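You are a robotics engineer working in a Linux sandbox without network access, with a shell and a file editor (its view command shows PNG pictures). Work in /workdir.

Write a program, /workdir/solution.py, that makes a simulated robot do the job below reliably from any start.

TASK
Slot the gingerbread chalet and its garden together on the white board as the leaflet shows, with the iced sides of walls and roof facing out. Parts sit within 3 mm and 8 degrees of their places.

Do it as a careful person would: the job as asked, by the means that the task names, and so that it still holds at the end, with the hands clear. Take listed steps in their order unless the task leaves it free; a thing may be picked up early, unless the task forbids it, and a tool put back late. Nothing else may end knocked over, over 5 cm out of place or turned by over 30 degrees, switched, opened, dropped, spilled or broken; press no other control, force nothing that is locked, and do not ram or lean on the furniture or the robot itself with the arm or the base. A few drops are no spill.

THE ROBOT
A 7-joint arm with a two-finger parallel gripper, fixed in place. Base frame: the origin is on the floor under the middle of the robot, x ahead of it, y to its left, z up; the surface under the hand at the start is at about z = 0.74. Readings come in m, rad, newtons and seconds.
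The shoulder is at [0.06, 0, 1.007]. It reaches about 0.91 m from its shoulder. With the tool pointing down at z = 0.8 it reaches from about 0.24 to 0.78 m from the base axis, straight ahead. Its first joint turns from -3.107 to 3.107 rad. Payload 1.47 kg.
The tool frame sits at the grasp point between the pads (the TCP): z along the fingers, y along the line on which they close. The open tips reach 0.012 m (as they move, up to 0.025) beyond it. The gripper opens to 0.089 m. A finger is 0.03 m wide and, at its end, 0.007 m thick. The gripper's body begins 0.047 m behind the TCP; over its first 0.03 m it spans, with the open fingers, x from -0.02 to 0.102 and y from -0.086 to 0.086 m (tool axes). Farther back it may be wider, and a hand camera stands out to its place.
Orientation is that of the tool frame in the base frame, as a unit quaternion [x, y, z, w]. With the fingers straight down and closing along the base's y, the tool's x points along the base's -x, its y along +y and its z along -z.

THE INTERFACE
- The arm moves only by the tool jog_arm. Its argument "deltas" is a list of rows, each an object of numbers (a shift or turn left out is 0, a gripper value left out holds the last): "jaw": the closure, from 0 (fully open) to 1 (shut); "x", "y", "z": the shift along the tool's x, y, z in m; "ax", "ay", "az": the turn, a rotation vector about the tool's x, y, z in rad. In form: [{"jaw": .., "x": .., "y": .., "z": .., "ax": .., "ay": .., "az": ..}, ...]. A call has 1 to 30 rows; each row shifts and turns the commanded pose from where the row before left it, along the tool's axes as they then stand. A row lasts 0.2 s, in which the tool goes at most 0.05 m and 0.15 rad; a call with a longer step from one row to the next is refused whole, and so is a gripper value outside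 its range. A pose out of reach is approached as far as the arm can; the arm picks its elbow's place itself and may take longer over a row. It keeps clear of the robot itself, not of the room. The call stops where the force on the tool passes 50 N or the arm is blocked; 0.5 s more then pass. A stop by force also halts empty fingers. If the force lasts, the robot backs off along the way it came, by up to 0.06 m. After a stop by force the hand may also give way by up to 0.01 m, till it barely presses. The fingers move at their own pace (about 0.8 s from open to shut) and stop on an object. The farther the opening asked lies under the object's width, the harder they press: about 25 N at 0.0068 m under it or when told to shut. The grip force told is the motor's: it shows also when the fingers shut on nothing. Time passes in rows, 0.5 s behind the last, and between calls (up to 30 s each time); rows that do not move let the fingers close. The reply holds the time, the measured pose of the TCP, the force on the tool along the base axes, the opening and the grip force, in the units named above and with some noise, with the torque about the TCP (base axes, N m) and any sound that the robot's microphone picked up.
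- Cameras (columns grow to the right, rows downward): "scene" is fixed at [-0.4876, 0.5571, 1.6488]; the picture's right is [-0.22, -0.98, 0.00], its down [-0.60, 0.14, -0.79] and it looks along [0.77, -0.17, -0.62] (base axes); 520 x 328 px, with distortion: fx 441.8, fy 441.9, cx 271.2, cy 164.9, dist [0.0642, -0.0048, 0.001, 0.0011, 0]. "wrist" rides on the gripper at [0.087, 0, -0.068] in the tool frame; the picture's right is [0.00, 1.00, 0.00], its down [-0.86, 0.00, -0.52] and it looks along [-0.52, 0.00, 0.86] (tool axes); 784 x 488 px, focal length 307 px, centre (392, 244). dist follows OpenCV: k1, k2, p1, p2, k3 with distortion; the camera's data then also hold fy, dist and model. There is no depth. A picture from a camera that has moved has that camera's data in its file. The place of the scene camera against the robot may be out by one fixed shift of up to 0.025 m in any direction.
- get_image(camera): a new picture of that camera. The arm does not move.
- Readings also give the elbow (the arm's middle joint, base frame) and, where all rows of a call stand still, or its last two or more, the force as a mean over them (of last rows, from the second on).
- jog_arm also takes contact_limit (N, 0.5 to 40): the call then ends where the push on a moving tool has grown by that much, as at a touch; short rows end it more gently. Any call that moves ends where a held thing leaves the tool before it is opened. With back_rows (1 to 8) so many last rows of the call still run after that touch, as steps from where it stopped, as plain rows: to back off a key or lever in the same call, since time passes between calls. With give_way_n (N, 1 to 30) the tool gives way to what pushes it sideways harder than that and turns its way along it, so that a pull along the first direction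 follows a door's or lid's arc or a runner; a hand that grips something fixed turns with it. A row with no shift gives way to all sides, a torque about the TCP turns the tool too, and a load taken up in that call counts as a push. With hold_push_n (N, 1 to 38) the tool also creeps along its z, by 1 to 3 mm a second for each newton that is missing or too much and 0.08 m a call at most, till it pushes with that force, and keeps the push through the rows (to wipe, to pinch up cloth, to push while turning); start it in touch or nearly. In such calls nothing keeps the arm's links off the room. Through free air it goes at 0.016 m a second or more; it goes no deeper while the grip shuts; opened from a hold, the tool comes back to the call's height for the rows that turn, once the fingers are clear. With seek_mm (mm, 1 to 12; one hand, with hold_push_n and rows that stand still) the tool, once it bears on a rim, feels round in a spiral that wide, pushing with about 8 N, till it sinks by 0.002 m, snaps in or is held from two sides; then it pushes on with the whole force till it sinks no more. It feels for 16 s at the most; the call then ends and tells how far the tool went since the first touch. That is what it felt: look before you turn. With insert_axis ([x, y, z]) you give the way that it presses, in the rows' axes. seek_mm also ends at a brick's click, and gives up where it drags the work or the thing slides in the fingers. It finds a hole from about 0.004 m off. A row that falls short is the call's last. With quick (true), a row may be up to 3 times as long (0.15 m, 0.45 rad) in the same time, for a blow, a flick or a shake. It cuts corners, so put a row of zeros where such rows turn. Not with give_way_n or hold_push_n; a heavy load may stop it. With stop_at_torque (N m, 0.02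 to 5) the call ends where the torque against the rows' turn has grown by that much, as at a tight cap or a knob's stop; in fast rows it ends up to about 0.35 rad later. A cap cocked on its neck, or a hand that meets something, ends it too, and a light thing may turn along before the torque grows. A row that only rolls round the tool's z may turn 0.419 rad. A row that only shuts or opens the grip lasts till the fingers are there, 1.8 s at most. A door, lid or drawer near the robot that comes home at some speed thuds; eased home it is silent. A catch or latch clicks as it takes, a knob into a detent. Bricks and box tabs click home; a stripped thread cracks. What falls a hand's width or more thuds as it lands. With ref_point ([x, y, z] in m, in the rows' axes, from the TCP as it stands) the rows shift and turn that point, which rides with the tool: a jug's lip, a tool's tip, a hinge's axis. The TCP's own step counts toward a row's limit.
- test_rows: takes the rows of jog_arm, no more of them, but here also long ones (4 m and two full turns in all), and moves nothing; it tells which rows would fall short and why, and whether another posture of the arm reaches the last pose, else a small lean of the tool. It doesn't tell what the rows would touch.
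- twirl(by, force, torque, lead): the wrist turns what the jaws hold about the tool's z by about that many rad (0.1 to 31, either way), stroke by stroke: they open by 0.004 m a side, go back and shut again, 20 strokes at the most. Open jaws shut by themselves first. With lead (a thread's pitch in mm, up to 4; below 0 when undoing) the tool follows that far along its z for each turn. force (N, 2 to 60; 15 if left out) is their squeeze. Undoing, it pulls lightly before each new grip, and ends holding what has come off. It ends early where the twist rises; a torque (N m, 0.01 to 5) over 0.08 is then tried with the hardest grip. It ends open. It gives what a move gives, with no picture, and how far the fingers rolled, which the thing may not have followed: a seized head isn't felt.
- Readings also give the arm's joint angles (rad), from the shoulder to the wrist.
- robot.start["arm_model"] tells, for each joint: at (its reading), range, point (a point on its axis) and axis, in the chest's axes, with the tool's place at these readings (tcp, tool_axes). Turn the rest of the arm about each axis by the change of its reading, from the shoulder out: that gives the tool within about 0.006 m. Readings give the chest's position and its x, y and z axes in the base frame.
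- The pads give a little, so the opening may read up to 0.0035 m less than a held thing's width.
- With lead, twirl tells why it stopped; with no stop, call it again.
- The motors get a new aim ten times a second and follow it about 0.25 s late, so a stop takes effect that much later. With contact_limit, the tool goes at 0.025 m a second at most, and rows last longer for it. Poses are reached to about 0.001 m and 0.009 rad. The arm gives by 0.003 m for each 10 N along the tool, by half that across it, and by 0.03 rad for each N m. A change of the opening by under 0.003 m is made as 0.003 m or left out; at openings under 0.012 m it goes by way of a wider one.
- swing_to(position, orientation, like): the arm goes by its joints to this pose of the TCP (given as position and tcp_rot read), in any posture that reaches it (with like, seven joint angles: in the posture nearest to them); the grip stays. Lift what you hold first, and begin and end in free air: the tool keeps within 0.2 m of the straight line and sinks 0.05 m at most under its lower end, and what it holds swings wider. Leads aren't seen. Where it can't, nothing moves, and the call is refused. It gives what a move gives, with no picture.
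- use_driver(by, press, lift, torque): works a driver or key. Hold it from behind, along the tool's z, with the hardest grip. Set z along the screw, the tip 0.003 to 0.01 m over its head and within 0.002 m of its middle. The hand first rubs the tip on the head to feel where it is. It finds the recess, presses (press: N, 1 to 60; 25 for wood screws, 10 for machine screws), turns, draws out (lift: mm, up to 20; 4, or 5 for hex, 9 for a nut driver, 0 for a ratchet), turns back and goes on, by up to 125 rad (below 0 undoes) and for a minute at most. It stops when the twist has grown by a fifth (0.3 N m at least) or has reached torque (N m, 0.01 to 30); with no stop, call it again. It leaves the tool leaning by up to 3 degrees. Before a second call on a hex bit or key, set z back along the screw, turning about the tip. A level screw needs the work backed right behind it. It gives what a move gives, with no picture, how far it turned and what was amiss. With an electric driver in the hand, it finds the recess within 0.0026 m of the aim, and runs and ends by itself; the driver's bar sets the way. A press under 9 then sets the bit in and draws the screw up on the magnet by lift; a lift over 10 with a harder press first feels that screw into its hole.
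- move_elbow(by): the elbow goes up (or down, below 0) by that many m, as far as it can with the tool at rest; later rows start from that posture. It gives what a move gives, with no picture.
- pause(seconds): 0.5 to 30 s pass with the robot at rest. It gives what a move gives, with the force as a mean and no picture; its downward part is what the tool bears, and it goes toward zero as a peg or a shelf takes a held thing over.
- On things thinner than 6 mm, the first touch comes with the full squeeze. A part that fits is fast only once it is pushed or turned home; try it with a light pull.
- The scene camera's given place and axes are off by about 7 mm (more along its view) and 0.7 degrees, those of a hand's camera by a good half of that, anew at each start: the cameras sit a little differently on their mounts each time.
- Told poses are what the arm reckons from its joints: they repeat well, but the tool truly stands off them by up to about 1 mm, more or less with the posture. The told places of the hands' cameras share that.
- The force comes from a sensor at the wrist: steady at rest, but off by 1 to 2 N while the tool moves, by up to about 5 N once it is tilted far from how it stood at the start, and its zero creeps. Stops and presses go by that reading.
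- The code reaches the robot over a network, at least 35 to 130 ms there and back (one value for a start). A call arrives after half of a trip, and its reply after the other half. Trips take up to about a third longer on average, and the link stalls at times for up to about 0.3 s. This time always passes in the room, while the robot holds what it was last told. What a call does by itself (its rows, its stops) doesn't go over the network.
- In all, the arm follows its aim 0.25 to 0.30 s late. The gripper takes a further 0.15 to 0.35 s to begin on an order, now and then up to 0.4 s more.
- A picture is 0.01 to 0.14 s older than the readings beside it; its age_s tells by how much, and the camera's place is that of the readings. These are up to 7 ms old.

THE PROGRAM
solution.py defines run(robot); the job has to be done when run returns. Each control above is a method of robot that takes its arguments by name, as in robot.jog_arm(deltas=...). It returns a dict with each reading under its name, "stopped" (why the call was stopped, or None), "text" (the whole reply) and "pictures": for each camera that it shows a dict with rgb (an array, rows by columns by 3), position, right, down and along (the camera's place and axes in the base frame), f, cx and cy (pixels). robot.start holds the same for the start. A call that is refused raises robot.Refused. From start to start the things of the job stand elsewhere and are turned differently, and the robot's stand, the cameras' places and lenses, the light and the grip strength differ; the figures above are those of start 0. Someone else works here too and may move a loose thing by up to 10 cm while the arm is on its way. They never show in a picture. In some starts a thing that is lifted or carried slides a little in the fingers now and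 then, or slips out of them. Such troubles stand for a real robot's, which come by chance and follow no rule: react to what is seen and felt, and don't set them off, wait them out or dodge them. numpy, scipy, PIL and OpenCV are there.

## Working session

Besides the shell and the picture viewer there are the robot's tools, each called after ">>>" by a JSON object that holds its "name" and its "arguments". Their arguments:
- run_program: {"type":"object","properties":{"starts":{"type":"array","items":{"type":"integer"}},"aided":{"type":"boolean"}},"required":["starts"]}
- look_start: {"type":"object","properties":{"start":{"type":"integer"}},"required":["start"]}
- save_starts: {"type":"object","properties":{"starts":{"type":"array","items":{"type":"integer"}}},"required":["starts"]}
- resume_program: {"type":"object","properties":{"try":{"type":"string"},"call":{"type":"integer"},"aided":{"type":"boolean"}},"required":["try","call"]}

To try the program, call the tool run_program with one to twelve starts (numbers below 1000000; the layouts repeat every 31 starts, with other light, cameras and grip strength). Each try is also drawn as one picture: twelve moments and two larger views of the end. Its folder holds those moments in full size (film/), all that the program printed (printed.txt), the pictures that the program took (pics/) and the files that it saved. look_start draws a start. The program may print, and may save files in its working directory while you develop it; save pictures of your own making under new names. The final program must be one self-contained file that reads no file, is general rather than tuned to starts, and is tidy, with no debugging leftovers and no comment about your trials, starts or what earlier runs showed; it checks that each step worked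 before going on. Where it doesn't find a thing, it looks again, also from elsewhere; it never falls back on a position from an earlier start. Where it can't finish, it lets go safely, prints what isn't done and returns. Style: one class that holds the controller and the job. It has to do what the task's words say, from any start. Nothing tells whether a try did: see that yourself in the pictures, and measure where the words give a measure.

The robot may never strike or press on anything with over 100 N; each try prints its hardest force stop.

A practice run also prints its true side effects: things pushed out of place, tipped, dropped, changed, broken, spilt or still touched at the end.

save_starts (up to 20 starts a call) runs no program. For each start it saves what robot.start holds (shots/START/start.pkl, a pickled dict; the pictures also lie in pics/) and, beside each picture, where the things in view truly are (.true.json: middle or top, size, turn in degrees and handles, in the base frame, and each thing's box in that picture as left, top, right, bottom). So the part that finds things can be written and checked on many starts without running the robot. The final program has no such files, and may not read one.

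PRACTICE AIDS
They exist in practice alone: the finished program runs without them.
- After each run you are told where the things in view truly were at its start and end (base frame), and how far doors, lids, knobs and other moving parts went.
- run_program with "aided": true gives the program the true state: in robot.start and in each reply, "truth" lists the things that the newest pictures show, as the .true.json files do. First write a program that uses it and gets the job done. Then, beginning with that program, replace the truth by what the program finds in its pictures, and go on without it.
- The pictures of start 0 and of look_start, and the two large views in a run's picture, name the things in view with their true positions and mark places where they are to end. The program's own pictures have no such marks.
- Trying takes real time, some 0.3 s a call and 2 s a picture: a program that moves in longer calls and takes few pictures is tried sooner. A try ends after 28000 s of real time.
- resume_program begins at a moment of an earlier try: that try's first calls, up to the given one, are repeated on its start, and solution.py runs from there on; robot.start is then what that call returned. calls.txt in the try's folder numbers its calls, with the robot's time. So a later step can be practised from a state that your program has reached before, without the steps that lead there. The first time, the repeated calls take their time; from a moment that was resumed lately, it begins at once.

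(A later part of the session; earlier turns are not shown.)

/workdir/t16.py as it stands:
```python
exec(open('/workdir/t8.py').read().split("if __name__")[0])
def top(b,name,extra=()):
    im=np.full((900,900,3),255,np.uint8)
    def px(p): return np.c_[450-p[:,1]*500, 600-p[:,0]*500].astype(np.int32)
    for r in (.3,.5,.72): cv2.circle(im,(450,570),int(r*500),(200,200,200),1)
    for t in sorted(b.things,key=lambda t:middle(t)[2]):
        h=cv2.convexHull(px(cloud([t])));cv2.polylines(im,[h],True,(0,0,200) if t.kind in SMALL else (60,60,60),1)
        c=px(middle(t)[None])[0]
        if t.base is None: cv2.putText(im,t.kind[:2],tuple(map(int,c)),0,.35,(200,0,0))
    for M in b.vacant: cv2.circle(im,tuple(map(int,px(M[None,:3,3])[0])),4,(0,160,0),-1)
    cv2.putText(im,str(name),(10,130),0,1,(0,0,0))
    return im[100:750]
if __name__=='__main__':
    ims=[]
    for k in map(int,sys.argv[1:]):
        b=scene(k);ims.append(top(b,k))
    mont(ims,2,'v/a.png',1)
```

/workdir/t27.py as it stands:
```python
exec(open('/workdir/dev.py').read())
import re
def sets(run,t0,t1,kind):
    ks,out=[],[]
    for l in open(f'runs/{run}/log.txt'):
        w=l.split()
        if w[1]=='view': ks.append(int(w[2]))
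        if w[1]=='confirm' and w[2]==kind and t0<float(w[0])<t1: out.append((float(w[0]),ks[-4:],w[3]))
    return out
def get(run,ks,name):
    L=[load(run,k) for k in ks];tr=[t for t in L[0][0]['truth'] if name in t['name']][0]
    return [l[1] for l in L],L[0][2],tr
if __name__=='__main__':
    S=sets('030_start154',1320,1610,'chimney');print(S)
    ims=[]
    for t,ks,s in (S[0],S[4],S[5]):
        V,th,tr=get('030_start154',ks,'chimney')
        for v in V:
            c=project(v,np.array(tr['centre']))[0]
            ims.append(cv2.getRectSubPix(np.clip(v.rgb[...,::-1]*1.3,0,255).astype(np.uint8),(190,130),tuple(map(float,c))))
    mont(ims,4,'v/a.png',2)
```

```bash
cd /workdir && cat src/40_job.py
```

```text
    # ------------------------------------------------------------------ handling

    def clasp(self, part, width):
        """Closes on a part just hard enough to carry it, since all the parts are soft.

        The fingers land a little differently each time, so they try again rather than ask for more."""
        way, iced = HANDLING[part.kind], part.kind in ICED
        weak, least = 0, 0.75 * min(way.width, width)
        for _ in range(24):
            self.set_jaw(width - way.pinch)
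            self.log('clasp', self.opening * 1000, self.squeeze, self.force)  #DEV
            if self.squeeze > 7:
                width += 0.2 * MM
            elif self.squeeze > (2.6 if iced and weak < 7 else 1.9):
                return
            elif self.squeeze < 0.7 and width > way.width + MM:
                width -= MM
            else:
                weak += 1
                width -= 0.3 * MM * (weak > (9 if iced else 1))
            self.set_jaw(width + 2 * ROOM)
            if width < least:
                break
        raise Astray(part)

    def check_hold(self):
        if self.held is not None and (self.squeeze < 0.8 or self.reply["stopped"]):
            self.rest()
            self.log('hold?', self.opening * 1000, self.squeeze)  #DEV
            if self.squeeze < 0.8:
                raise Trouble(f"the {self.held.kind} slipped out of the fingers")

    def overlap(self, part, M, axis):
        """How far the hand at this pose has to go along the axis to be past the part."""
        return (cloud([part]) @ axis).max() - (hand_corners(M, self.opening) @ axis).min()

    def pick(self, take):
        """Takes a part after measuring it from above and again from close by."""
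        part, axis = take.part, take.axis
        goal = part.pose @ inv(take.grip)
        self.mind_posture()
        self.set_jaw(take.width + 2 * ROOM)
        over = self.overlap(part, goal, axis) + 0.02
        over, out = (max(over, SLANT), SLANT) if axis[2] < 0.95 else (over, 0.018)
        self.travel(shifted(goal, axis * over))
        views = []
        for close in (False, True):
            views.append(self.look())
            if not self.track(part, views if part.kind in SMALL else views[-1:]) and (close or axis[2] > 0.95):
                raise Astray(part)
            self.log('  pick', self.versus(part))  #DEV
            goal = part.pose @ inv(take.grip)
            self.descend(shifted(goal, axis * 3 * MM) if close else within_reach(shifted(goal, axis * over)), part)
        if self.creep(goal, -axis, 1.5) > 0.5 * MM:
            self.move(shifted(self.aim, axis * 1.5 * MM))
        self.clasp(part, take.width)
        self.grip = squared(inv(self.tool) @ part.pose, part.kind)
        self.origin = thing_of(part.kind, part.pose, part.base, part.base and inv(part.base.pose) @ part.pose)
        if part.kind in LONG and not self.fallen(part):
            self.vacant.append(part.pose)
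        self.held, self.held_width, part.base, part.seat = part, take.width, None, None
        if not self.move(within_reach(shifted(self.aim, axis * out)), step=0.004, limit=5):
            self.check_hold()
            raise Trouble(f"the {part.kind} does not come free")
        self.check_hold()

    def insert(self, plan):
        """Feels the held part into its seat, a little to one side or another if it stays on the rim."""
        part, way = self.held, HANDLING[self.held.kind]

        def above(height):
            return lifted(frame, height) @ plan.turn @ inv(self.grip)

        def measure(first=False):
            self.check_hold()
            view = self.look()
            self.measure_grip(view, first)
            found = self.measure_seat(view, part.kind, plan.base, plan.seat)
            self.log('  held', self.versus(part), 'board', self.versus(plan.base), 'to go', untwist(inv(found @ plan.turn) @ part.pose) * 1000)  #DEV
            return found

        frame, rim = plan.base.pose @ plan.seat, way.entry
        self.travel(above(rim + 0.025))
        frame = measure(first=True)
        self.descend(above(rim + 0.018))
        grip = self.grip
        for nudge in NUDGES:
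            frame = measure()
            axis, across = frame[:3, 2], self.tool[:3, 1]
            frame = shifted(frame, nudge @ [np.cross(axis, across), across])
            self.descend(above(rim + 0.004))
            self.creep(above(plan.short - 2.5 * MM), -axis, *((1.0, 2 * MM) if part.kind in SMALL else (1.6, 3.5 * MM)))
            frame = measure()
            height = apply(inv(frame), part.pose[:3, 3])[2]
            self.log('  DOWN', part.kind, nudge * 1000, height * 1000, 'short', plan.short * 1000)  #DEV
            if height < max(way.guided, plan.short + 0.7 * MM):
                return axis
            rim = min(way.entry, height + 0.003)
            self.move(shifted(self.aim, axis * (rim + 0.008 - height)), step=0.004)
            if norm(rotvec(inv(grip) @ self.grip)) > 0.2:
                break
        raise Trouble(f"the {part.kind} does not go in")

    def release(self, axis):
        """Opens the fingers a little and draws them back; a plank first slides down between them."""
        part, width = self.held, max(self.held_width, self.opening)
        for room in (1.5 * MM, 7 * MM)[part.kind != "plank":]:
            self.set_jaw(width + room)
        self.held = None
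        self.move(within_reach(shifted(self.aim, axis * max(0.05, self.overlap(part, self.tool, axis) + 0.012))),
                  step=0.01, settle=1)

    def press(self, part, frame, height):
        """Pushes a part down its seat with the closed fingertips; returns how high it felt in the end."""
        self.set_jaw(0.0)
        axis, top = frame[:3, 2], lifted(frame, part.shape.points[:, 2].max() + tip_length(0.0))
        goals = [top @ pose(R=downward(turn) @ rot(0, pitch, 0)) for turn in (0, PI) for pitch in (0, -0.2, 0.2)]
        goal = min(goals, key=lambda M: strain(M) + norm(rotvec(inv(self.tool) @ M)))
        start = shifted(goal, axis * (height + 0.004))
        self.travel(shifted(start, axis * 0.02))
        self.descend(shifted(start, axis * 0.02))
        self.descend(start)
        felt = self.creep(shifted(goal, -axis * 4.5 * MM), -axis, 2.5) - 4.5 * MM
        self.log('  PRESSED', felt * 1000)  #DEV
        self.move(within_reach(shifted(self.aim, axis * 0.04)), step=0.01, settle=1)
        return felt

    def secure(self, part):
        """Checks that a part which was let go is down in its seat, and presses it down if in doubt."""
        view = self.look()
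        frame = self.measure_seat(view, part.kind, part.base, part.seat)
        if self.sits(part, frame, [view], 0.72, 1.8 * MM):
            return
        way = HANDLING[part.kind]
        height = max(way.guided, way.short) + 3 * MM
        for _ in range(3):
            height = self.press(part, frame, height)
            if -4 * MM < height < 1.5 * MM:
                return
            if height < 0:
                break
        part.base, part.seat, part.pose = None, None, lifted(frame, max(height, 0.0))
        if height < 0 or part.kind in SMALL or part.kind in LONG:
            raise Astray(part)
        raise Trouble(f"the {part.kind} sticks above its seat")

    def place(self, plan):
        part = self.held
        self.release(self.insert(plan))
        part.pose = plan.base.pose @ plan.seat @ plan.turn
        if part.kind in SMALL and plan.base is not self.board:
            self.relocate(part)
        else:
            part.base, part.seat = plan.base, plan.seat @ plan.turn
            self.secure(part)

    def set_down(self, M):
        """Lowers the held part onto the table at this pose."""
        part, goal = self.held, M @ inv(self.grip)
        self.travel(goal)
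        self.descend(shifted(goal, UP * 0.02))
        self.creep(shifted(goal, -UP * 3 * MM), -UP, 0.5)
        self.release(UP)
        part.pose = M

    def put_back(self):
        """Returns the held part to its slot, or lays it on a free spot if it was loose."""
        part, origin = self.held, self.origin
        if origin.base is not None:
            return self.place(Record(base=origin.base, seat=origin.seat, turn=np.eye(4), short=0.0))
        lying = resting(part.kind, np.eye(3) if part.kind in LONG else origin.pose[:3, :3]).pose
        places = [origin.pose] + [spot @ lying for spot in self.spots(part)] * int(part.kind in RESTS)
        self.set_down(min(places, key=lambda M: self.room_to_lay(part, M, [M @ inv(self.grip)], self.opening)))

    def drag(self, part):
        """Slides a lying part, with the closed fingertips on its top, to where it is easier to take."""
        shift = self.plan_drag(part)
        self.log('DRAG', shift)  #DEV
        if shift is None:
            return False
        self.mind_posture()
        self.set_jaw(0.0)
        for measured in (False, True):
            touch = self.fingering(part, shift)
            if touch is None:
                raise Trouble(f"the {part.kind} is out of reach")
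            self.travel(lifted(touch, -SLANT))
            self.descend(lifted(touch, -SLANT))
            if not measured and not self.track(part, [self.look()]):
                raise Astray(part)
        self.descend(lifted(shifted(touch, UP * 4 * MM), -6 * MM))
        self.descend(shifted(touch, UP * 5 * MM))
        count = int(np.ceil(norm(shift) / 0.02))
        for _ in range(count):
            self.creep(shifted(self.aim, UP * -14 * MM), -UP, 2.5)
            self.move(shifted(self.aim, shift / count), step=0.005)
            part.pose = shifted(part.pose, shift / count)
            if not self.move(shifted(self.aim, UP * 2 * MM)):
                break
        self.move(within_reach(shifted(self.aim, UP * 0.05)), step=0.02)
        self.relocate(part)
        return True

    def stop_over(self, part):
        """Lifts a loose part out to a free spot, where it can be taken properly."""
        plan = self.plan_stopover(part)
        self.log('STOPOVER', plan and (plan[0].cost, plan[0].crowding, plan[0].width, plan[0].axis, plan[1][:3, 3]))  #DEV
        if plan:
            self.pick(plan[0])
            self.set_down(plan[1])
            self.relocate(part)
        return plan is not None

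    def turn_over(self, plank):
        """Lays a plank that is face down on a free spot, face up."""
        plan = self.plan_turnover(plank) if plank.face_down else None
        self.log('TURNOVER', plan and (plan[0].cost, plan[0].crowding, plan[1][:3, 3]))  #DEV
        if plan:
            take, spot = plan
            path = turning_path(spot)
            self.pick(take)
            self.travel(path[0])
            self.descend(shifted(path[0], UP * 0.01))
            self.move(*path, step=0.005, turn=0.04, limit=8)
            self.release(UP)
            plank.pose = spot
            self.relocate(plank)
        return plan is not None

    def park(self, part):
        """Stands a loose part in a free slot of a rack."""
        plan = self.plan_parking(part)
        if plan:
            self.carry(plan)
        return plan is not None

    # ------------------------------------------------------------------ the job

    def steps_left(self):
        """The steps of the leaflet that are not done, each with its seats that are still empty."""
        for name, kind, seats in STEPS:
            taken = [t.seat[:3, 3] for t in self.things if t.kind == kind and t.base and t.base is self.board]
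            empty = [place for place in seats if all(norm(place[:3, 3] - other) > MM for other in taken)]
            if empty:
                yield Record(name=name, kind=kind, seats=empty)

    def open_seats(self, kind):
        """The seats that parts of this kind are to fill next."""
        return next((step.seats for step in self.steps_left() if step.kind == kind), [])

    def fallen(self, part):
        """Whether a big part is neither in a rack nor flat and face up on the table."""
        if part.kind in LONG:
            return part.face_down or part.pose[2, 3] > self.table + 3 * MM
        return part.base is None and part.kind not in SMALL

    def carry(self, plan):
        """Takes a part to its seat; it stays in the hand if the base has to be found again."""
        self.log('PLAN', plan.take.part.kind, plan.cost, plan.short * 1000, untwist(plan.take.grip), plan.base.kind)  #DEV
        self.pick(plan.take)
        try:
            self.place(plan)
        except Astray as astray:
            if self.held is None or astray.thing is not plan.base:
                raise
            self.relocate(plan.base)
            self.place(plan)

    def advance(self, kind):
        """Puts a part of this kind on its seat, or makes way for that; a fallen part comes first."""
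        parts = [t for t in self.things if t.kind == kind and t.base is not self.board]
        if self.lost_house() or not parts:
            self.sweep()
            if self.lost_house() or not any(t.kind == kind and t.base is not self.board for t in self.things):
                raise Lost("board" if self.lost_house() else kind)
            return
        if kind == "plank" and any(self.park(small) for place in self.open_seats(kind)
                                   for small in self.small_ones_by(thing_of(kind, self.board.pose @ place), 0.035)):
            return
        parts = [part for part in parts if self.fallen(part)] or parts
        plan = cheapest(self.plan_onward(part) for part in parts
                        if self.fallen(part) or not self.small_ones_by(part, 3 * MM))
        remedies = [(remedy, small) for part in parts if not self.fallen(part)
                    for small in self.small_ones_by(part, 0.04) for remedy in (self.park, self.stop_over)]
        for part in parts:
            flat = kind in LONG and not self.fallen(part)
            ways = (self.drag, self.stop_over) if flat else (self.turn_over, self.stop_over, self.drag)
            remedies += [(remedy, part) for remedy in ways if part.base is None]
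        if (plan is None or plan.cost > 11) and any(remedy(part) for remedy, part in remedies):
            return
        if plan is None:
            raise Astray(parts[0])
        self.carry(plan)

    def recover(self, trouble):
        """Empties the hand after a step that went wrong and looks for what is no longer where it was."""
        print(trouble)
        self.log('TROUBLE', trouble)  #DEV
        self.rest()
        part = self.held
        if part is not None and self.squeeze > 0.8:
            self.put_back()
            for doubtful in () if isinstance(trouble, Astray) else self.inspect():
                self.mend(doubtful)
        elif part is not None:
            self.held = None
            self.back_off()
            self.relocate(part)
        else:
            self.back_off()
        if isinstance(trouble, Astray):
            self.relocate(trouble.thing)

    def back_off(self):
        """Draws the empty fingers back along themselves, and shuts them far enough to leave the camera a free view."""
        if self.tool[2, 3] < self.table + 0.2:
            self.move(within_reach(self.aim @ pose(-0.04 * UP)), step=0.01)
        self.move(within_reach(shifted(self.aim, UP * max(0.0, self.safe_height(self.aim) - self.aim[2, 3]))))
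        self.set_jaw(0.012)

    def persist(self, action, finished):
        """Repeats an action until the work is finished, recovering from what goes wrong; False if it never is."""
        troubles, trouble = 0, None
        for _ in range(20):
            try:
                if trouble is not None:
                    self.recover(trouble)
                trouble = None
                self.checkpoint()  #DEV
                if finished():
                    return True
                action()
            except (Trouble, self.robot.Refused) as raised:
                troubles, trouble = troubles + (4 if isinstance(raised, Lost) else 1), raised
                if troubles > 6:
                    print(trouble)
                    break
        return False

    def next_step(self):
        return next((step.name for step in self.steps_left()), None)

    def assemble(self):
        """Takes the steps in their order, going back to one that came undone; True once all are done."""
        for _ in range(3 * len(STEPS)):
            step = next(self.steps_left(), None)
            if step is None or not self.persist(lambda: self.advance(step.kind), lambda: self.next_step() != step.name):
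                break
        return self.next_step() is None

    def inspect(self):
        """Looks at the finished chalet from all sides; returns the parts that do not show in their seats."""
        views = self.close_views(apply(self.board.pose, [0, -0.01, 0.04]))
        self.track(self.board, views)
        return [part for part in self.group(self.board)[:-1] if part.kind not in ICED
                and not self.sits(part, self.board.pose @ part.seat, views, 0.55, 3.5 * MM)]

    def mend(self, part):
        """Looks again, from above, at a part that did not show in its seat, and sees to it."""
        self.set_jaw(0.012)
        self.look_at(middle(part), 0.17, PI, 0.0)
        self.secure(part)

    def finish(self):
        """Checks the finished work and mends it; True if all is well in the end."""
        doubtful = []
        if not self.persist(lambda: doubtful.append(self.inspect()), lambda: bool(doubtful)):
            return False
        parts = doubtful[0]
        return self.persist(lambda: self.mend(parts.pop()), lambda: not parts) and self.assemble()

    def let_go(self):
        """Lays down what is still held and lifts the hand clear."""
        with contextlib.suppress(Trouble, self.robot.Refused):
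            if self.held is not None:
                self.put_back()
        with contextlib.suppress(Trouble, self.robot.Refused):
            if self.held is not None:
                self.creep(shifted(self.aim, UP * (self.table - self.aim[2, 3])), -UP, 1.0)
                self.release(UP)
            self.back_off()

    def build(self):
        self.take_posture()
        self.set_jaw(0.012)
        done = self.persist(self.survey, lambda: self.surveyed) and self.assemble() and self.finish()
        self.let_go()
        print("done" if done else "not done: " + (", ".join(step.name for step in self.steps_left()) or "final check"))

    def checkpoint(self):  #DEV
        __import__('pickle').dump({k: v for k, v in vars(self).items() if k not in ('robot', 'reply')}, open(f'state{self.reply["t"]:07.1f}.pkl', 'wb'))  #DEV


def run(robot):
    ChaletBuilder(robot).build()
```

```bash
cd /workdir && ls runs/031_start161 | head -30; cat lg.sh; grep -n "red_fir\|not where" runs/031_start161/printed.txt | cut -c1-220 | tail -60
```

```text
calls.txt
film
film.png
log.txt
pics
printed.txt
solution.py
state00008.6.pkl
state00126.6.pkl
state00183.5.pkl
state00255.5.pkl
state00352.4.pkl
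state00451.6.pkl
state00510.2.pkl
state00577.9.pkl
state00631.4.pkl
state00706.1.pkl
state00765.9.pkl
state00817.0.pkl
state00864.7.pkl
state00951.9.pkl
state00992.9.pkl
state01026.7.pkl
state01062.5.pkl
state01096.6.pkl
state01131.3.pkl
state01166.4.pkl
view001.pkl
view002.pkl
view003.pkl
#!/bin/bash
# lg.sh RUN T0 T1 [pattern]
f=/workdir/runs/$1/log.txt
awk -v a=$2 -v b=$3 '$1>=a && $1<=b' $f | grep -E "${4:-.}" | sed -E 's/np\.float64//g; s/ +/ /g; s/\[ /[/g' | cut -c1-${W:-150}
1:the red_fir slipped out of the fingers
2:the red_fir is not where it was
3:the red_fir is not where it was
4:the red_fir is not where it was
5:the red_fir is not where it was
6:the red_fir is not where it was
7:the red_fir is not where it was
```

```bash
cd /workdir && W=200 ./lg.sh 031_start161 860 1070 | head -70; cat dev.py; cat t29.py
```

```text
861.6 creep 2.36 [-0.03 0.31 -0. ] [0.01 0.29 1.06] 2.3 m
861.6 view 88
861.6 grip [0.000e+00 1.600e-01 1.000e-02 -1.600e-01 1.631e+01 2.300e-01] 61 0.95 0.64 -0.03
861.6 track board [-0.07 -0.28 -0.2 1.44 -0.22 -0.22] 891 0.88 True
861.6 anchor [0.15 0.29 -1.01 4.14 -0.1 0.79] 118 0.98
861.6 held err [-0. -0.2 0.1] tilt 0 yaw 44.0 board err [-0.2 -0.3 1.5] tilt 0 yaw -46.0 to go [-0.2 0.79 0.05 18.26 -0.17 3.58]
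861.6 DOWN chimney [0. 0.] 0.05 short 0.0
864.7 view 89
864.7 track board [0.12 0.27 -0.41 -3.58 3.03 0.02] 1058 0.9 True
864.7 anchor [0.07 0.01 -0.7 3.05 -0.13 -0.26] 126 0.95
864.7 misfit chimney [-0.07 0.19 0.64 -11.75 2.17 -2. ] 123 [0.96, 0.94, 0.93, 0.92] err [-0.1 -0.2 -0.1] tilt 0 yaw 44.0
864.7 PLAN red_fir 0.0 0.0 [0. 0. 0.05 0. 3.14 0. ] board
870.5 view 90
870.5 track fir_rack [0.26 0.48 -0.23 -2.12 4.06 0.77] 603 0.96 True
870.5 pick err [-0. 0.6 1.2] tilt 0 yaw -43.0
874.0 view 91
874.0 track fir_rack [0.08 -0.56 -0.15 -3.29 3.58 -0.75] 555 0.93 True
874.0 pick err [0.2 0.1 1.1] tilt 0 yaw -43.0
878.3 creep 3.44 [0.24 0. 0. ] [0. 0. 0.] 0.0 m
879.1 creep 2.34 [0.14 0. 0. ] [-0.05 0.02 0.06] 0.1 
880.0 creep 1.44 [0.14 -0.4 0. ] [0.16 0.02 0.05] 0.1 
881.0 creep 0.34 [0.44 0.2 0. ] [-0.27 0.01 -0.06] 0.0 
881.8 creep -0.66 [-0.46 0.5 0. ] [0.08 0.01 -0.15] 0.0 
883.0 clasp 6.0 3.7 [0.01 0.16 -0.04]
888.2 view 92
888.2 grip [-0.16 0.23 0.06 1.69 -3.97 1.52] 60 0.89 0.62 -0.06
888.2 slid? [-0.86 0.24 0.86 1.48 7.12 1.06] 0.9 0.73 -0.02 False
888.2 track board [-0.26 -0.1 0.22 -7.35 -1.72 -2.04] 968 0.86 True
888.2 held err [-0.4 -0.4 0.6] tilt 1 yaw -47.0 board err [-0.3 -0.1 1.3] tilt 0 yaw -46.0 to go [1.3 -0.68 157.58 6.76 1.87 -0.23]
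895.0 view 93
895.0 grip [-0.02 0. -0.06 3.73 1.3 -0.06] 61 0.86 0.59 -0.04
895.0 slid? [-1.020e+00 1.000e-02 1.120e+00 3.170e+00 1.708e+01 -9.800e-01] 0.89 0.64 0.04 False
895.0 track board [0.73 -0.59 -0.22 -0.34 -5.26 1.7 ] 410 0.81 True
895.0 held err [-0.4 -0.7 0.4] tilt 1 yaw -47.0 board err [0.4 -0.7 1.1] tilt 0 yaw -46.0 to go [-0.92 -0.06 28.13 -3.31 6.56 -2.22]
898.2 creep 16.25 [-0.17 0.37 -0.01] [0. 0. 0.] 3.6 m
899.1 creep 15.15 [0.04 0.25 -0. ] [-0.02 -0.02 -0.07] 4.0 
899.9 creep 13.85 [-0.15 0.23 -0. ] [-0.12 0.08 -0.06] 4.2 
900.8 creep 12.85 [-0.04 0.62 -0.01] [-0.09 0.07 -0.04] 3.0 
901.6 creep 12.95 [-0.04 0.62 -0.01] [0.03 -0.05 -0.14] 3.5 
902.5 creep 11.97 [0.67 -0.59 0.01] [-0.08 -0.04 -0.11] 3.5 
904.5 creep 10.35 [-0.12 0.29 -0. ] [0.04 -0.01 0. ] 3.4 m
905.4 creep 9.25 [-0.21 0.18 -0. ] [0.03 -0.23 0.11] 3.4 
906.2 creep 9.25 [-0.11 0.18 -0. ] [0.02 -0.08 -0.01] 3.6 
907.1 creep 8.16 [-0.2 -0.14 0. ] [0.02 0.03 -0.01] 3.6 
908.0 creep 7.15 [-0.19 0.15 -0. ] [0.01 0.23 -0.11] 3.9 
908.8 creep 6.25 [-0.18 0.14 -0. ] [0.01 0.18 0.01] 3.9 
909.7 creep 5.15 [-0.27 0.12 -0. ] [-0.09 0.15 0.01] 3.5 
910.5 creep 4.05 [-0.46 0.01 -0. ] [0.13 -0.08 -0.19] 3.4 
911.4 creep 3.35 [-0.56 -0.2 -0. ] [0. -0.07 0.35] 3.3 
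913.3 creep 3.25 [-0.66 -0.3 -0. ] [0.2 -0.72 2.66] 4.2 m
915.3 creep 2.96 [0.47 -0.24 0.01] [0.58 -0.33 2.59] 3.5 m
917.4 creep 3.14 [0.06 0.13 -0. ] [-0.71 -0.05 0.41] 3.3 m
919.4 creep 3.14 [-0.39 0.09 -0. ] [-0.41 0.01 0.18] 3.1 m
921.3 creep 3.04 [-0.39 -0.01 -0. ] [-0.28 -0.44 2.63] 3.5 m
921.3 view 94
921.3 grip [-0.02 0.22 -0.58 0.77 9.22 -0.08] 55 0.86 0.67 -0.17
921.3 slid? [-0.6 0.37 0.04 0.72 18.76 -5.13] 0.88 0.67 -0.13 False
921.3 track board [-0.01 0.01 0.19 1.25 -0.57 0.3 ] 285 0.82 True
921.3 held err [-0.1 0. 0.2] tilt 0 yaw -46.0 board err [0.4 -0.7 1.3] tilt 0 yaw -47.0 to go [0.38 0.35 0.83 2.76 9.57 2.51]
921.3 DOWN red_fir [0. 0.] 0.83 short 0.0
924.9 view 95
924.9 track board [0.09 0.1 -0.48 -0.19 0.79 0.6 ] 634 0.85 True
924.9 misfit red_fir [0.15 0.01 1.8 -0.5 4.55 -0.53] 159 [0.93, 0.94, 0.94, 0.85] err [-0.6 0.3 0. ] tilt 0 yaw -46.0
933.9 creep 16.29 [0.39 0.61 -0. ] [0. 0. 0.] 22.7 m
934.8 creep 15.19 [-0.5 -0.2 -0. ] [-0.26 -0.11 0.14] 23.1 
935.6 creep 14.2 [-0.49 -0.51 0. ] [-0.01 -0.09 -0.09] 22.7 
936.5 creep 13.2 [-0.38 -0.23 -0. ] [-0.11 -0.07 -0.07] 22.9 
937.3 creep 12.0 [-0.37 -0.34 0. ] [-0.09 -0.06 0.04] 22.5 
938.2 creep 12.0 [-0.47 -0.34 0. ] [0.03 0.05 0.13] 22.6 
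939.0 creep 10.9 [0.63 0.35 0. ] [0.13 0.14 0.01] 23.2 
import pickle,sys,glob,time
exec(compile(''.join(open(_f).read() for _f in sorted(glob.glob('/workdir/src/*.py'))),'/workdir/solution.py','exec'))
from mont import mont
np.set_printoptions(precision=2,suppress=True,linewidth=170)
def overlay(view,things,s=2,gain=1.3,mask=True,crop=None,others=()):
    im=view.rgb[...,::-1].astype(float)*gain
    if mask: im[~view.seen]+=[40,0,0]
    im=cv2.resize(np.clip(im,0,255).astype(np.uint8),None,fx=s,fy=s,interpolation=cv2.INTER_CUBIC)
    if things:
        p,d,o=visible_edges(view,things,others);u=project(view,p)[0]
        for a,oo in zip(u,norm(o)>0): cv2.circle(im,tuple(np.round(((a+.5)*s-.5)*16).astype(int)),12,(255,255,0) if oo else (255,0,255),-1,cv2.LINE_AA,4)
    if crop is not None:
        c=project(view,apply(things[0].pose,things[0].shape.middle))[0]*s
        im=cv2.getRectSubPix(im,crop,tuple(map(float,np.round(c))))
    return im
KIND={'gingerbread board':'board','gingerbread side wall':'wall','gingerbread gable':'gable','gingerbread roof plank':'plank','sugar ridge beam':'beam','red-dotted fir half':'red_fir','white-dotted fir half':'white_fir','gingerbread chimney':'chimney','marzipan toadstool':'toadstool'}
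def T(kind,M): return Record(kind=kind,shape=SHAPES[kind],pose=M)
def true_things(truth):
    out=[]
    for t in truth:
        k=KIND.get(t['name'])
        if k is None: continue
        R=rot(0,0,np.radians(t['yaw']+(90 if k in('plank','beam') else 0)))
        th=T(k,pose(np.array(t['centre'])-R@SHAPES[k].middle,R));th.tilt=t['tilt'];th.centre=np.array(t['centre']);out.append(th)
    return out
def old(n,x=None):
    P=pickle.load(open('/workdir/runs/'+n+'.pkl','rb'))
    return P
def survey(n):
    d=pickle.load(open(glob.glob(f'/workdir/runs/*_start{n}/survey.pkl')[-1],'rb'))
    th=true_things(d['truth']);B=th[0]
    told=[ChaletBuilder.told_camera(P) for P in d['pics']]
    V=[make_view(P,c,P['tool'],P['opening']) for P,c in zip(d['pics'],told)]
    S=[]
    for v in V:
        r=fit_edges([B],B.pose,[v],[.01]*3+[.02]*3,[.014,.007,.003,.001]);r=fit_edges(moved([B],r.change),r.frame,[v],[.02]*3+[.05]*3,[.001,.001]);r.seen=inv(v.camera)@r.frame
        if r.count>120 and r.support>.6:S.append((v.camera,r))
    X,M,res=hand_eye(S,B.pose)
    for v in V: v.camera=v.camera@X
    d['X']=X;d['res']=res;d['dB']=untwist(inv(B.pose)@M);B.pose=M
    return d,th,V
STARTS=[8,14,33,34,35,38,40,43,47,53]
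def old(n):
    P=pickle.load(open('/workdir/runs/'+n+'.pkl','rb'));x=np.load('/workdir/x1.npy');B=T('board',np.load('/workdir/B1.npy'))
    v=make_view(P,ChaletBuilder.told_camera(P)@twist(x[:6]))
    r=fit_edges([B],v.camera,[v],[.0007]*3+[.002]*3,[.002,.001])
    if r.count>40: v.camera=inv(r.change)@v.camera
    return v
def back(v,uv,z):
    d=v.camera[:3,:3]@np.r_[(np.array(uv)-v.centre)/v.f,1];return v.camera[:3,3]+d*(z-v.camera[2,3])/d[2]
def lying(v,foot,top,z0,z1=None):
    a,b=back(v,foot,z0),back(v,top,z1 or z0);z=unit(b-a);x=unit(np.cross(UP,z));return pose(a,np.c_[x,np.cross(z,x),z])
def refit(t,V,spread=[.003]*3+[.05]*3,widths=[.003,.002,.001,.001],others=()):
    r=fit_edges([t],t.pose,V,spread,widths,others);t.pose=r.frame;return r
def with_racks(th):
    w=[t for t in th if t.kind=='wall'][0];f=[t for t in th if t.kind=='red_fir'][0]
    return th+[T('wall_rack',w.pose@pose([0,.0675,0])),T('fir_rack',f.pose@pose([.145,0,0]))]
def load(run,k):
    d=pickle.load(open(glob.glob(f'/workdir/runs/{run}/view{k:03d}.pkl')[0],'rb'))
    v=read_colours(make_view(d,d['camera'],d['tool'],d['opening']),d['white'])
    th=[]
    for kind,M,held,base in d['things']:
        t=thing_of(kind,M);t.held=held;t.basekind=base;th.append(t)
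    return d,v,th
def show(run,ks,s=2,crop=None,cols=2,model=True,gain=1.3):
    ims=[]
    for k in ks:
        d,v,th=load(run,k);im=overlay(v,th if model else [],s,gain,mask=False)
        if crop: im=im[int(crop[1]*s):int(crop[3]*s),int(crop[0]*s):int(crop[2]*s)]
        ims.append(im)
    mont(ims,cols,'/workdir/v/a.png',1,labels=list(ks))
exec(open('/workdir/t27.py').read().split("if __name__")[0])
exec(open('/workdir/t16.py').read().split("if __name__=='__main__':\n    ims")[0].replace("exec(open('/workdir/dev.py').read())",""))
S=sets('030_start154',1320,1610,'chimney')
for i in map(int,sys.argv[1:]):
    V,th,tr=get('030_start154',S[i][1],'chimney');B=[t for t in th if t.kind=='board'][0]
    ce=np.r_[B.pose[:2,3],B.pose[2,3]-.0165];t0=time.time()
    s,T_=detect_loose('chimney',V,ce,.15,th,[]);p=T_[0]
    print(i,round(s,2),np.round((middle(p)-tr['centre'])*1000,1),f'{time.time()-t0:.0f}s')
    roots={t.kind:t for t in th if t.kind in('board','wall_rack','fir_rack')}
    for t in th:
        if t.basekind: t.base=roots[t.basekind];t.seat=inv(t.base.pose)@t.pose
    b=dry(th+[p],'');b.board=B;b.table=ce[2];b.vacant=[t.pose for t in scene(30).things if t.kind in LONG]
    try:
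        for _ in range(5):
            if p.base is b.board: break
            b.advance(p.kind)
    except Trouble as e: b.line+='FAIL '+str(e)
    print(b.line)
```

View /workdir/runs/031_start161/film.png

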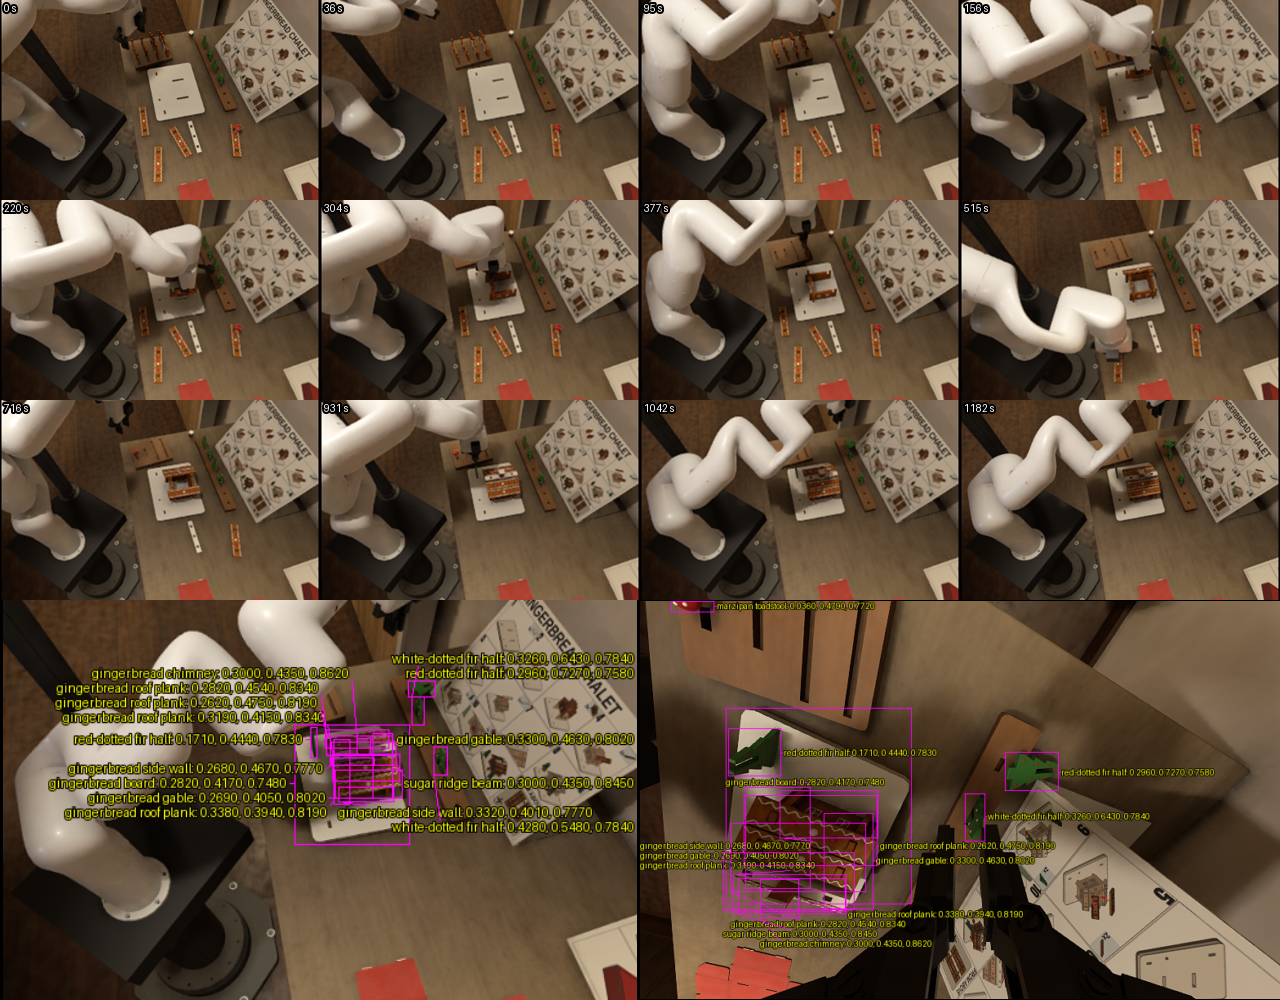

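```bash
cd /workdir && W=220 ./lg.sh 031_start161 951 1070 | grep -v creep | head -60; cat t16.py; cat t8.py
```

```text
951.9 PLAN red_fir 1.36 0.0 [0.02 0. 0.05 3.09 -0. -0.55] board
960.0 view 96
960.0 track fir_rack [-1.2 -0.64 -0.58 -1.1 -0.49 -2.42] 232 0.95 True
960.0 pick err [-0.8 -0.3 0.5] tilt 0 yaw -43.0
963.4 view 97
963.4 track fir_rack [-0.14 0.17 0.24 -0.7 -1.7 1.31] 250 0.98 True
963.4 pick err [-1.1 -0.3 0.5] tilt 0 yaw -43.0
971.5 clasp 6.0 5.0 [0.16 0.21 0.02]
975.0 EARLY stopped in row 6: the held thing left the tool; the commanded pose is now the measured one [] [0.98 0.71 0.24 1.1 0.18 1.23 1.87] 4.0 0.0
976.1 hold? 4.0 0.1
976.1 TROUBLE the red_fir slipped out of the fingers
982.3 view 98
986.1 view 99
988.3 view 100
992.9 view 101
992.9 face down False 5.114516
992.9 confirm red_fir 1.3 [0.3 0.73 0.76] [0.12 0.91 -0.39] err [-0.1 0.1 0.5] tilt 113 yaw -27.0 None
992.9 TURNOVER None
992.9 STOPOVER None
992.9 DRAG None
992.9 TROUBLE the red_fir is not where it was
1015.7 view 102
1019.5 view 103
1021.9 view 104
1026.7 view 105
1026.7 face down False 5.114516
1026.7 confirm red_fir 1.29 [0.3 0.73 0.76] [0.11 0.91 -0.39] err [-0.1 -0. 0.6] tilt 113 yaw -27.0 None
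1026.7 TURNOVER None
1026.7 STOPOVER None
1026.7 DRAG None
1026.7 TROUBLE the red_fir is not where it was
1051.3 view 106
1055.3 view 107
1057.7 view 108
1062.5 view 109
1062.5 face down False 5.114516
1062.5 confirm red_fir 1.28 [0.3 0.73 0.76] [0.11 0.91 -0.4 ] err [0. 0.2 0.4] tilt 113 yaw -27.0 None
1062.5 TURNOVER None
1062.5 STOPOVER None
1062.5 DRAG None
1062.5 TROUBLE the red_fir is not where it was
exec(open('/workdir/t8.py').read().split("if __name__")[0])
def top(b,name,extra=()):
    im=np.full((900,900,3),255,np.uint8)
    def px(p): return np.c_[450-p[:,1]*500, 600-p[:,0]*500].astype(np.int32)
    for r in (.3,.5,.72): cv2.circle(im,(450,570),int(r*500),(200,200,200),1)
    for t in sorted(b.things,key=lambda t:middle(t)[2]):
        h=cv2.convexHull(px(cloud([t])));cv2.polylines(im,[h],True,(0,0,200) if t.kind in SMALL else (60,60,60),1)
        c=px(middle(t)[None])[0]
        if t.base is None: cv2.putText(im,t.kind[:2],tuple(map(int,c)),0,.35,(200,0,0))
    for M in b.vacant: cv2.circle(im,tuple(map(int,px(M[None,:3,3])[0])),4,(0,160,0),-1)
    cv2.putText(im,str(name),(10,130),0,1,(0,0,0))
    return im[100:750]
if __name__=='__main__':
    ims=[]
    for k in map(int,sys.argv[1:]):
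        b=scene(k);ims.append(top(b,k))
    mont(ims,2,'v/a.png',1)
# offline planner test on the true layouts
exec(open('/workdir/dev.py').read())
import json
class Dry(ChaletBuilder):
    def log(self,*a): pass
    def checkpoint(self): pass
    def sweep(self): pass
    def note_take(self,t):
        M=t.part.pose@inv(t.grip)
        if t.part.kind in LONG and not self.fallen(t.part): self.vacant.append(t.part.pose)
        return (f'/p{np.degrees(np.arccos(-M[2,2])):.0f}' if M[2,2]>-.999 else '')+('/slant' if t.axis[2]<.95 else '')
    def carry(self,p):
        part=p.take.part
        self.line+=('PARK:' if p.base is not self.board else '')+f'{part.kind[:2]} {p.cost:.1f}'+self.note_take(p.take)+' ' if p.cost>3.6 or p.base is not self.board or part.kind in SMALL else self.note_take(p.take)+'.'
        part.base,part.seat=p.base,p.seat@p.turn;part.pose=p.base.pose@part.seat
    def drag(self,part):
        shift=self.plan_drag(part)
        if shift is None: return False
        M=self.fingering(part,shift)
        self.line+=f'DRAG:{part.kind[:2]} {norm(shift)*1000:.0f}/l{np.degrees(np.arccos(-M[2,2])):.0f} ';part.pose=shifted(part.pose,shift);return True
    def turn_over(self,part):
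        p=self.plan_turnover(part) if part.face_down else None
        if p: self.line+=f'TURN {p[0].cost:.1f}+{p[0].crowding:.1f} z{p[1][2,3]:.2f} ';part.pose=p[1];part.face_down=False
        return p is not None
    def pick(self,t): self.lasttake=t;self.moving=t.part;self.line+=f'STOP:{t.part.kind[:2]} {t.cost:.1f}+{t.crowding:.1f}/w{t.width*1000:.0f}'+self.note_take(t)+' '
    def set_down(self,M):
        self.line+=f"laid{np.degrees(np.arccos(min(1,M[2,2]))):.0f} hand{np.degrees(np.arccos(-(M@inv(self.lasttake.grip))[2,2])):.0f} ";self.moving.pose=M;self.moving.base=None
    def relocate(self,p): pass
    def recover(self,t): raise RuntimeError(t)
def dry(th,name):
    b=Dry.__new__(Dry);b.things=th;b.board=th[0];b.table=.74;b.held=None;b.missing=[];b.vacant=[];b.robot=Record(Refused=KeyError);b.line=f'{name}: ';return b
def scene(k):
    t=json.load(open(glob.glob(f'/workdir/shots/{k}/pics/*scene.true.json')[0]))['things']
    th=[]
    for x in with_racks(true_things(t)):
        y=thing_of(x.kind,x.pose);y.tilt=getattr(x,'tilt',0)
        if y.tilt>45:
            lay=layouts([y])[1][0];y.pose=pose(np.r_[x.centre[:2],.74],rot(0,0,np.radians({3:-37,4:-33,7:127,22:12,25:-47,8:152,9:-42}[k%31])))@lay.pose
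        th.append(y)
    for y in th:
        if y.kind in ICED or y.kind.endswith('_fir'):
            y.base=th[-2] if y.kind in ICED else th[-1];y.seat=inv(y.base.pose)@y.pose
    return dry(th,k)
def play(b):
    t0=time.time()
    try:
        r=b.assemble();b.line+='' if r else 'FAIL'
    except RuntimeError as e: b.line+='FAIL '+str(e)
    print(b.line,f'[{time.time()-t0:.0f}s]',flush=True)
if __name__=='__main__':
  for k in map(int,sys.argv[1:]): play(scene(k))
```

```bash
cd /workdir && cat src/10_motion.py
```

```text
SHOULDER = np.array([0.06, 0.0, 1.007])
TABLE_GUESS = 0.74
STRAIGHT = 0.645
ROOM = 4.5 * MM
SLANT = 0.06
SCATTER = 0.4 * MM


def azimuth(p):
    return np.arctan2(p[1] - SHOULDER[1], p[0] - SHOULDER[0])


def radius_of(p):
    return norm(level(p - SHOULDER))


def polar(az, radius, z):
    return np.array([SHOULDER[0] + radius * np.cos(az), SHOULDER[1] + radius * np.sin(az), z])


def lean_and_heading(R):
    """Splits tool axes into a lean (rotation vector) and the heading of the upright tool."""
    axis = np.array([R[1, 2], -R[0, 2], 0.0])
    lean = unit(axis) * np.arctan2(norm(axis), -R[2, 2])
    x = rot(-lean) @ R[:3, 0]
    return lean, np.arctan2(-x[1], -x[0])


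def winding(M):
    """The heading counted from the outward direction; the last joint is centred at pi."""
    return (lean_and_heading(M)[1] - azimuth(M[:3, 3])) % (2 * PI)


def stretch(M):
    """Distance from the shoulder to the wrist at this tool pose; the arm is straight at 0.65."""
    flange = M[:3, 3] - 0.247 * M[:3, 2] - SHOULDER
    along = flange @ M[:3, 2]
    return np.hypot(along, norm(flange - along * M[:3, 2]) - 0.076)


def within_reach(M):
    """The pose, drawn toward the robot as far as the arm needs."""
    while stretch(M) > STRAIGHT - 5 * MM and radius_of(M[:3, 3]) > 0.3:
        M = shifted(M, -2 * MM * unit(level(M[:3, 3] - SHOULDER)))
    return M


def cramp(M):
    """Above zero where the wrist comes too near the robot's body, or so near to straight that it may turn over."""
    flange = M[:3, 3] - 0.247 * M[:3, 2] - SHOULDER
    tilt = np.arctan2(M[:3, 2] @ unit(level(flange)), -M[2, 2])
    out, up = norm(level(flange)) - 0.076 * np.cos(tilt), flange[2] - 0.076 * np.sin(tilt)
    span = np.hypot(out, up)
    bend = 1.35 + np.arctan2(up, out) - np.arccos(np.clip((span + 0.0347 / span) / 0.7024, -1, 1)) - tilt
    nearest = min(radius_of(p) for p in apply(M, [(0, 0, -0.25), (0.1, 0, -0.07)]))
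    return max((0.22 - nearest) / 0.05, (0.3 - bend) / 0.15)


def strain(M):
    """How awkward a tool pose is for the arm; infinite if it is out of reach."""
    if stretch(M) > STRAIGHT:
        return np.inf
    return sum(max(0.0, x) ** 2 for x in ((stretch(M) - 0.61) / 0.025, (abs(winding(M) - PI) - 2.0) / 0.55, cramp(M)))


def trespass(M, area):
    """A cost for a hand that sticks out of the area that is known to be clear."""
    corners = apply(M, list(itertools.product((-0.04, 0.11), (-0.06, 0.06), (-0.06,))))
    return (max(0.0, *(beyond(area, corner) - 0.04 for corner in corners)) / 0.05) ** 2


def cheapest(plans):
    return min(filter(None, plans), key=lambda plan: plan.cost, default=None)


class Trouble(Exception):
    """A step did not work out."""


class Lost(Trouble):
    """A thing does not show anywhere."""

    def __init__(self, kind):
        super().__init__(f"no {kind} is in sight")


class Astray(Trouble):
    """A thing is not where it was."""

    def __init__(self, thing):
        super().__init__(f"the {thing.kind} is not where it was")
        self.thing = thing


class ChaletBuilder:
    def __init__(self, robot):
        self.robot, self.arm = robot, robot.start["arm_model"]
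        self.things, self.board, self.missing, self.vacant = [], None, [], []
        self.held = self.held_width = self.grip = self.origin = None
        self.note(robot.start)
        self.aim, self.doubt = self.tool.copy(), SCATTER ** 2
        self.mount = inv(self.tool) @ self.told_camera(robot.start["pictures"]["wrist"])
        self.mount_error = np.eye(4)
        self.table = TABLE_GUESS
        self.white, self.surveyed = None, False

    # ------------------------------------------------------------------ moving

    def note(self, reply):
        self.reply = reply
        self.note_tool(pose(reply["position"], Rotation.from_quat(reply["tcp_rot"]).as_matrix()))
        self.opening, self.squeeze = reply["opening"], reply["finger_force"]
        self.force = np.array(reply.get("mean force", reply["ft_force"]))
        self.joints = np.array(reply["joint angles"])

    def note_tool(self, M):
        self.tool = M
        if self.held is not None:
            self.held.pose = M @ self.grip

    def rows(self, path, step, turn):
        """Rows that lead from the commanded pose through the poses of the path, and where each ends."""
        rows, ends, at = [], [], self.aim
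        for goal in path:
            shift, spin = goal[:3, 3] - at[:3, 3], rotvec(inv(at) @ goal)
            count = max(1, int(np.ceil(max(norm(shift) / step, norm(spin) / turn) - 1e-6)))
            for _ in range(count):
                rows.append(dict(zip(("x", "y", "z", "ax", "ay", "az"),
                                     map(float, np.r_[shift @ at[:3, :3], spin] / count))))
                at = pose(at[:3, 3] + shift / count, at[:3, :3] @ rot(spin / count))
                ends.append(at)
        return rows, ends

    def move(self, *path, step=0.04, turn=0.14, limit=None, settle=0):
        """Follows the path; False if a touch, a lost part or the arm's reach ended it early."""
        rows, ends = self.rows(path, step, turn)
        length = sum(norm([r["x"], r["y"], r["z"]]) + 0.2 * norm([r["ax"], r["ay"], r["az"]]) for r in rows)
        rows += [{}] * settle
        options = {} if limit is None else dict(contact_limit=float(limit))
        for first in range(0, len(rows), 30):
            self.note(self.robot.jog_arm(deltas=rows[first:first + 30], **options))
            if self.reply["stopped"] or "out of reach" in self.reply["text"]:
                self.log('EARLY', self.reply["stopped"], [l for l in self.reply["text"].split('\n') if 'reach' in l], self.joints, self.opening * 1000, self.squeeze)  #DEV
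                self.aim, self.doubt = self.tool.copy(), MM ** 2
                return False
        self.follow(ends[-1], length)
        return True

    def follow(self, aim, length):
        """Keeps the reckoned command true: it drifts on long ways, while each landing only scatters about it."""
        self.doubt += 4e-6 * length
        gain = self.doubt / (self.doubt + SCATTER ** 2)
        self.aim, self.doubt = aim @ twist(gain * untwist(inv(aim) @ self.tool)), self.doubt * (1 - gain)

    def set_jaw(self, opening):
        self.note(self.robot.jog_arm(deltas=[dict(jaw=float(np.clip(1 - opening / FULL, 0, 1)))]))

    def rest(self):
        self.note(self.robot.pause(seconds=0.5))

    def creep(self, goal, way, limit, leeway=0.0):
        """Goes along the way to the goal in short steps until the push passes the limit; returns what is left.

        At a slanting touch it steps aside, within the leeway, instead of going on."""
        def left(M):
            return (goal[:3, 3] - M[:3, 3]) @ way

        self.rest()
        free, asides, first = self.force, 0, goal[:3, 3]
        for _ in range(2 * int(left(self.tool) / MM) + 12):
            if norm(self.force - free) > 0.4:
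                self.rest()
            load = self.force - free
            push = -load @ way
            side = load + push * way
            self.log('  creep', left(self.tool) * 1000, (goal[:3, 3] - self.tool[:3, 3] - left(self.tool) * way) * 1000, load, self.squeeze, 'm' * ('mean force' in self.reply))  #DEV
            if norm(load) < 0.4:
                free = free + 0.2 * load
            if left(self.tool) < 0.3 * MM:
                break
            aside = shifted(goal, 0.45 * MM * unit(side))
            if asides < 3 and norm(side) > max(0.45, 0.25 * push) and norm(aside[:3, 3] - first) < leeway:
                goal, step, asides = aside, 0.0, asides + 1
            elif push > limit:
                break
            else:
                step, asides = 0.9 * MM, 0
            if not self.move(shifted(goal, way * (step - left(self.aim)))):
                break
        return left(self.tool)

    def hang(self, M):
        """How far the hand and what it holds reach below the TCP at this pose."""
        points = [hand_corners(M, self.opening)]
        if self.held is not None:
            points.append(apply(M @ self.grip, self.held.shape.points))
        return M[2, 3] - np.vstack(points)[:, 2].min()

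    def safe_height(self, goal):
        """The height at which the hand can go from here to the goal over everything on the table."""
        top = cloud(without(self.things + self.lost_house(), [self.held]))[:, 2].max(initial=self.table + 0.105)
        return top + 0.025 + max(self.hang(self.aim), self.hang(goal))

    def route(self, goal, height):
        """Up and round the robot to above the goal; the last joint never passes its stop."""
        start = self.aim
        (lean0, _), (lean1, _) = lean_and_heading(start), lean_and_heading(goal)
        turn0, turn1 = winding(start), winding(goal)
        if abs(self.joints[6]) > PI / 2:
            turn0 = PI - self.joints[6] + wrap(turn0 - PI + self.joints[6])
        a, b = (np.array([azimuth(M[:3, 3]), radius_of(M[:3, 3]), max(M[2, 3], height), turn, *lean])
                for M, turn, lean in ((start, turn0, lean0), (goal, turn1, lean1)))
        d = b - a
        count = int(np.ceil(max(np.hypot(d[0] * max(a[1], b[1]), norm(d[1:3])) / 0.039,
                                (abs(d[0] + d[3]) + norm(d[4:])) / 0.135, 1)))
        return [within_reach(pose(polar(*s[:3]), rot(s[4:]) @ downward(s[0] + s[3])))
                for s in a + np.linspace(0, 1, count + 1)[:, None] * d]

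    def travel(self, goal, roughly=False):
        """Goes over everything to above the goal, by way of the plain posture if the arm's joints run out."""
        for fresh_posture in (False, True):
            if fresh_posture:
                self.take_posture()
            if self.move(*self.route(goal, self.safe_height(goal)), settle=2):
                return
            if self.reply["stopped"]:
                self.check_hold()
                raise Trouble("the arm was stopped on its way")
        if not roughly:
            raise Trouble("the arm does not get there")

    def descend(self, goal, part=None):
        """Goes to a pose that should be free, stopping at a touch, which casts doubt on the place of the part."""
        if self.move(goal, step=0.01, limit=4, settle=1):
            return
        if part is None:
            self.check_hold()
            raise Trouble("something is in the way")
        part.base, part.seat = None, None
        raise Astray(part)

    def tool_at(self, joints):
        """The tool's pose at these joint angles."""
        M = pose(self.reply["chest position"])
        for point, axis, turn in zip(self.arm["point"], self.arm["axis"], joints - self.arm["at"]):
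            M = M @ pose(point, rot(turn * np.array(axis))) @ pose(-np.array(point))
        return M @ pose(self.arm["tcp"], np.transpose(self.arm["tool_axes"]))

    def take_posture(self):
        """Swings the arm, a little at a time and with the hand kept high, to its plain posture with the elbow up."""
        self.move(within_reach(shifted(self.aim, UP * max(0.0, self.table + 0.33 - self.aim[2, 3]))))
        plain = np.array([azimuth(self.tool[:3, 3]), -0.2, 0.0, 1.96, 0.0, 1.39, 0.0])
        shares = np.linspace(0, 1, int(np.abs(plain - self.joints).max() / 0.5) + 2)[1:, None]
        paths = [self.joints + shares * (plain - self.joints) - np.sin(PI * shares) * np.eye(7)[1] * back
                 for back in (0.0, 0.2, 0.4, 0.6)]
        for joints in max(paths, key=lambda path: min(self.table + 0.26, *(self.tool_at(q)[2, 3] for q in path))):
            goal = self.tool_at(joints)
            with contextlib.suppress(self.robot.Refused):
                self.note(self.robot.swing_to(position=goal[:3, 3].tolist(), like=joints.tolist(),
                                              orientation=Rotation.from_matrix(goal[:3, :3]).as_quat().tolist()))
            self.log('  swung', joints, self.joints, self.tool[:3, 3])  #DEV
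        self.aim, self.doubt = self.tool.copy(), MM ** 2
        self.log('POSTURE', self.joints)  #DEV

    def mind_posture(self):
        """Goes back to the plain posture if the elbow or the wrist has wandered far from it."""
        if abs(wrap(self.joints[0] - azimuth(self.tool[:3, 3]))) > 1.0 or self.joints[5] < 0:
            self.take_posture()

    def log(self, *a):  #DEV
        with open('log.txt', 'a') as f:  #DEV
            print(self.reply['t'], *[np.round(x, 2) if isinstance(x, (np.ndarray, float)) else x for x in a], file=f)  #DEV

    def versus(self, thing):  #DEV
        names = dict(wall='side wall', gable='gable', plank='plank', beam='beam', red_fir='red-dot', white_fir='white-dot', chimney='chimney', toadstool='toadstool', board='board')  #DEV
        true = [t for t in self.truth or [] if names.get(thing.kind, '?') in t['name']]  #DEV
        if not true: return '?'  #DEV
        t = min(true, key=lambda t: norm(middle(thing) - t['centre']))  #DEV
        return f"err {np.round((middle(thing) - t['centre']) * 1000, 1)} tilt {t['tilt']} yaw {t['yaw']}"  #DEV
```

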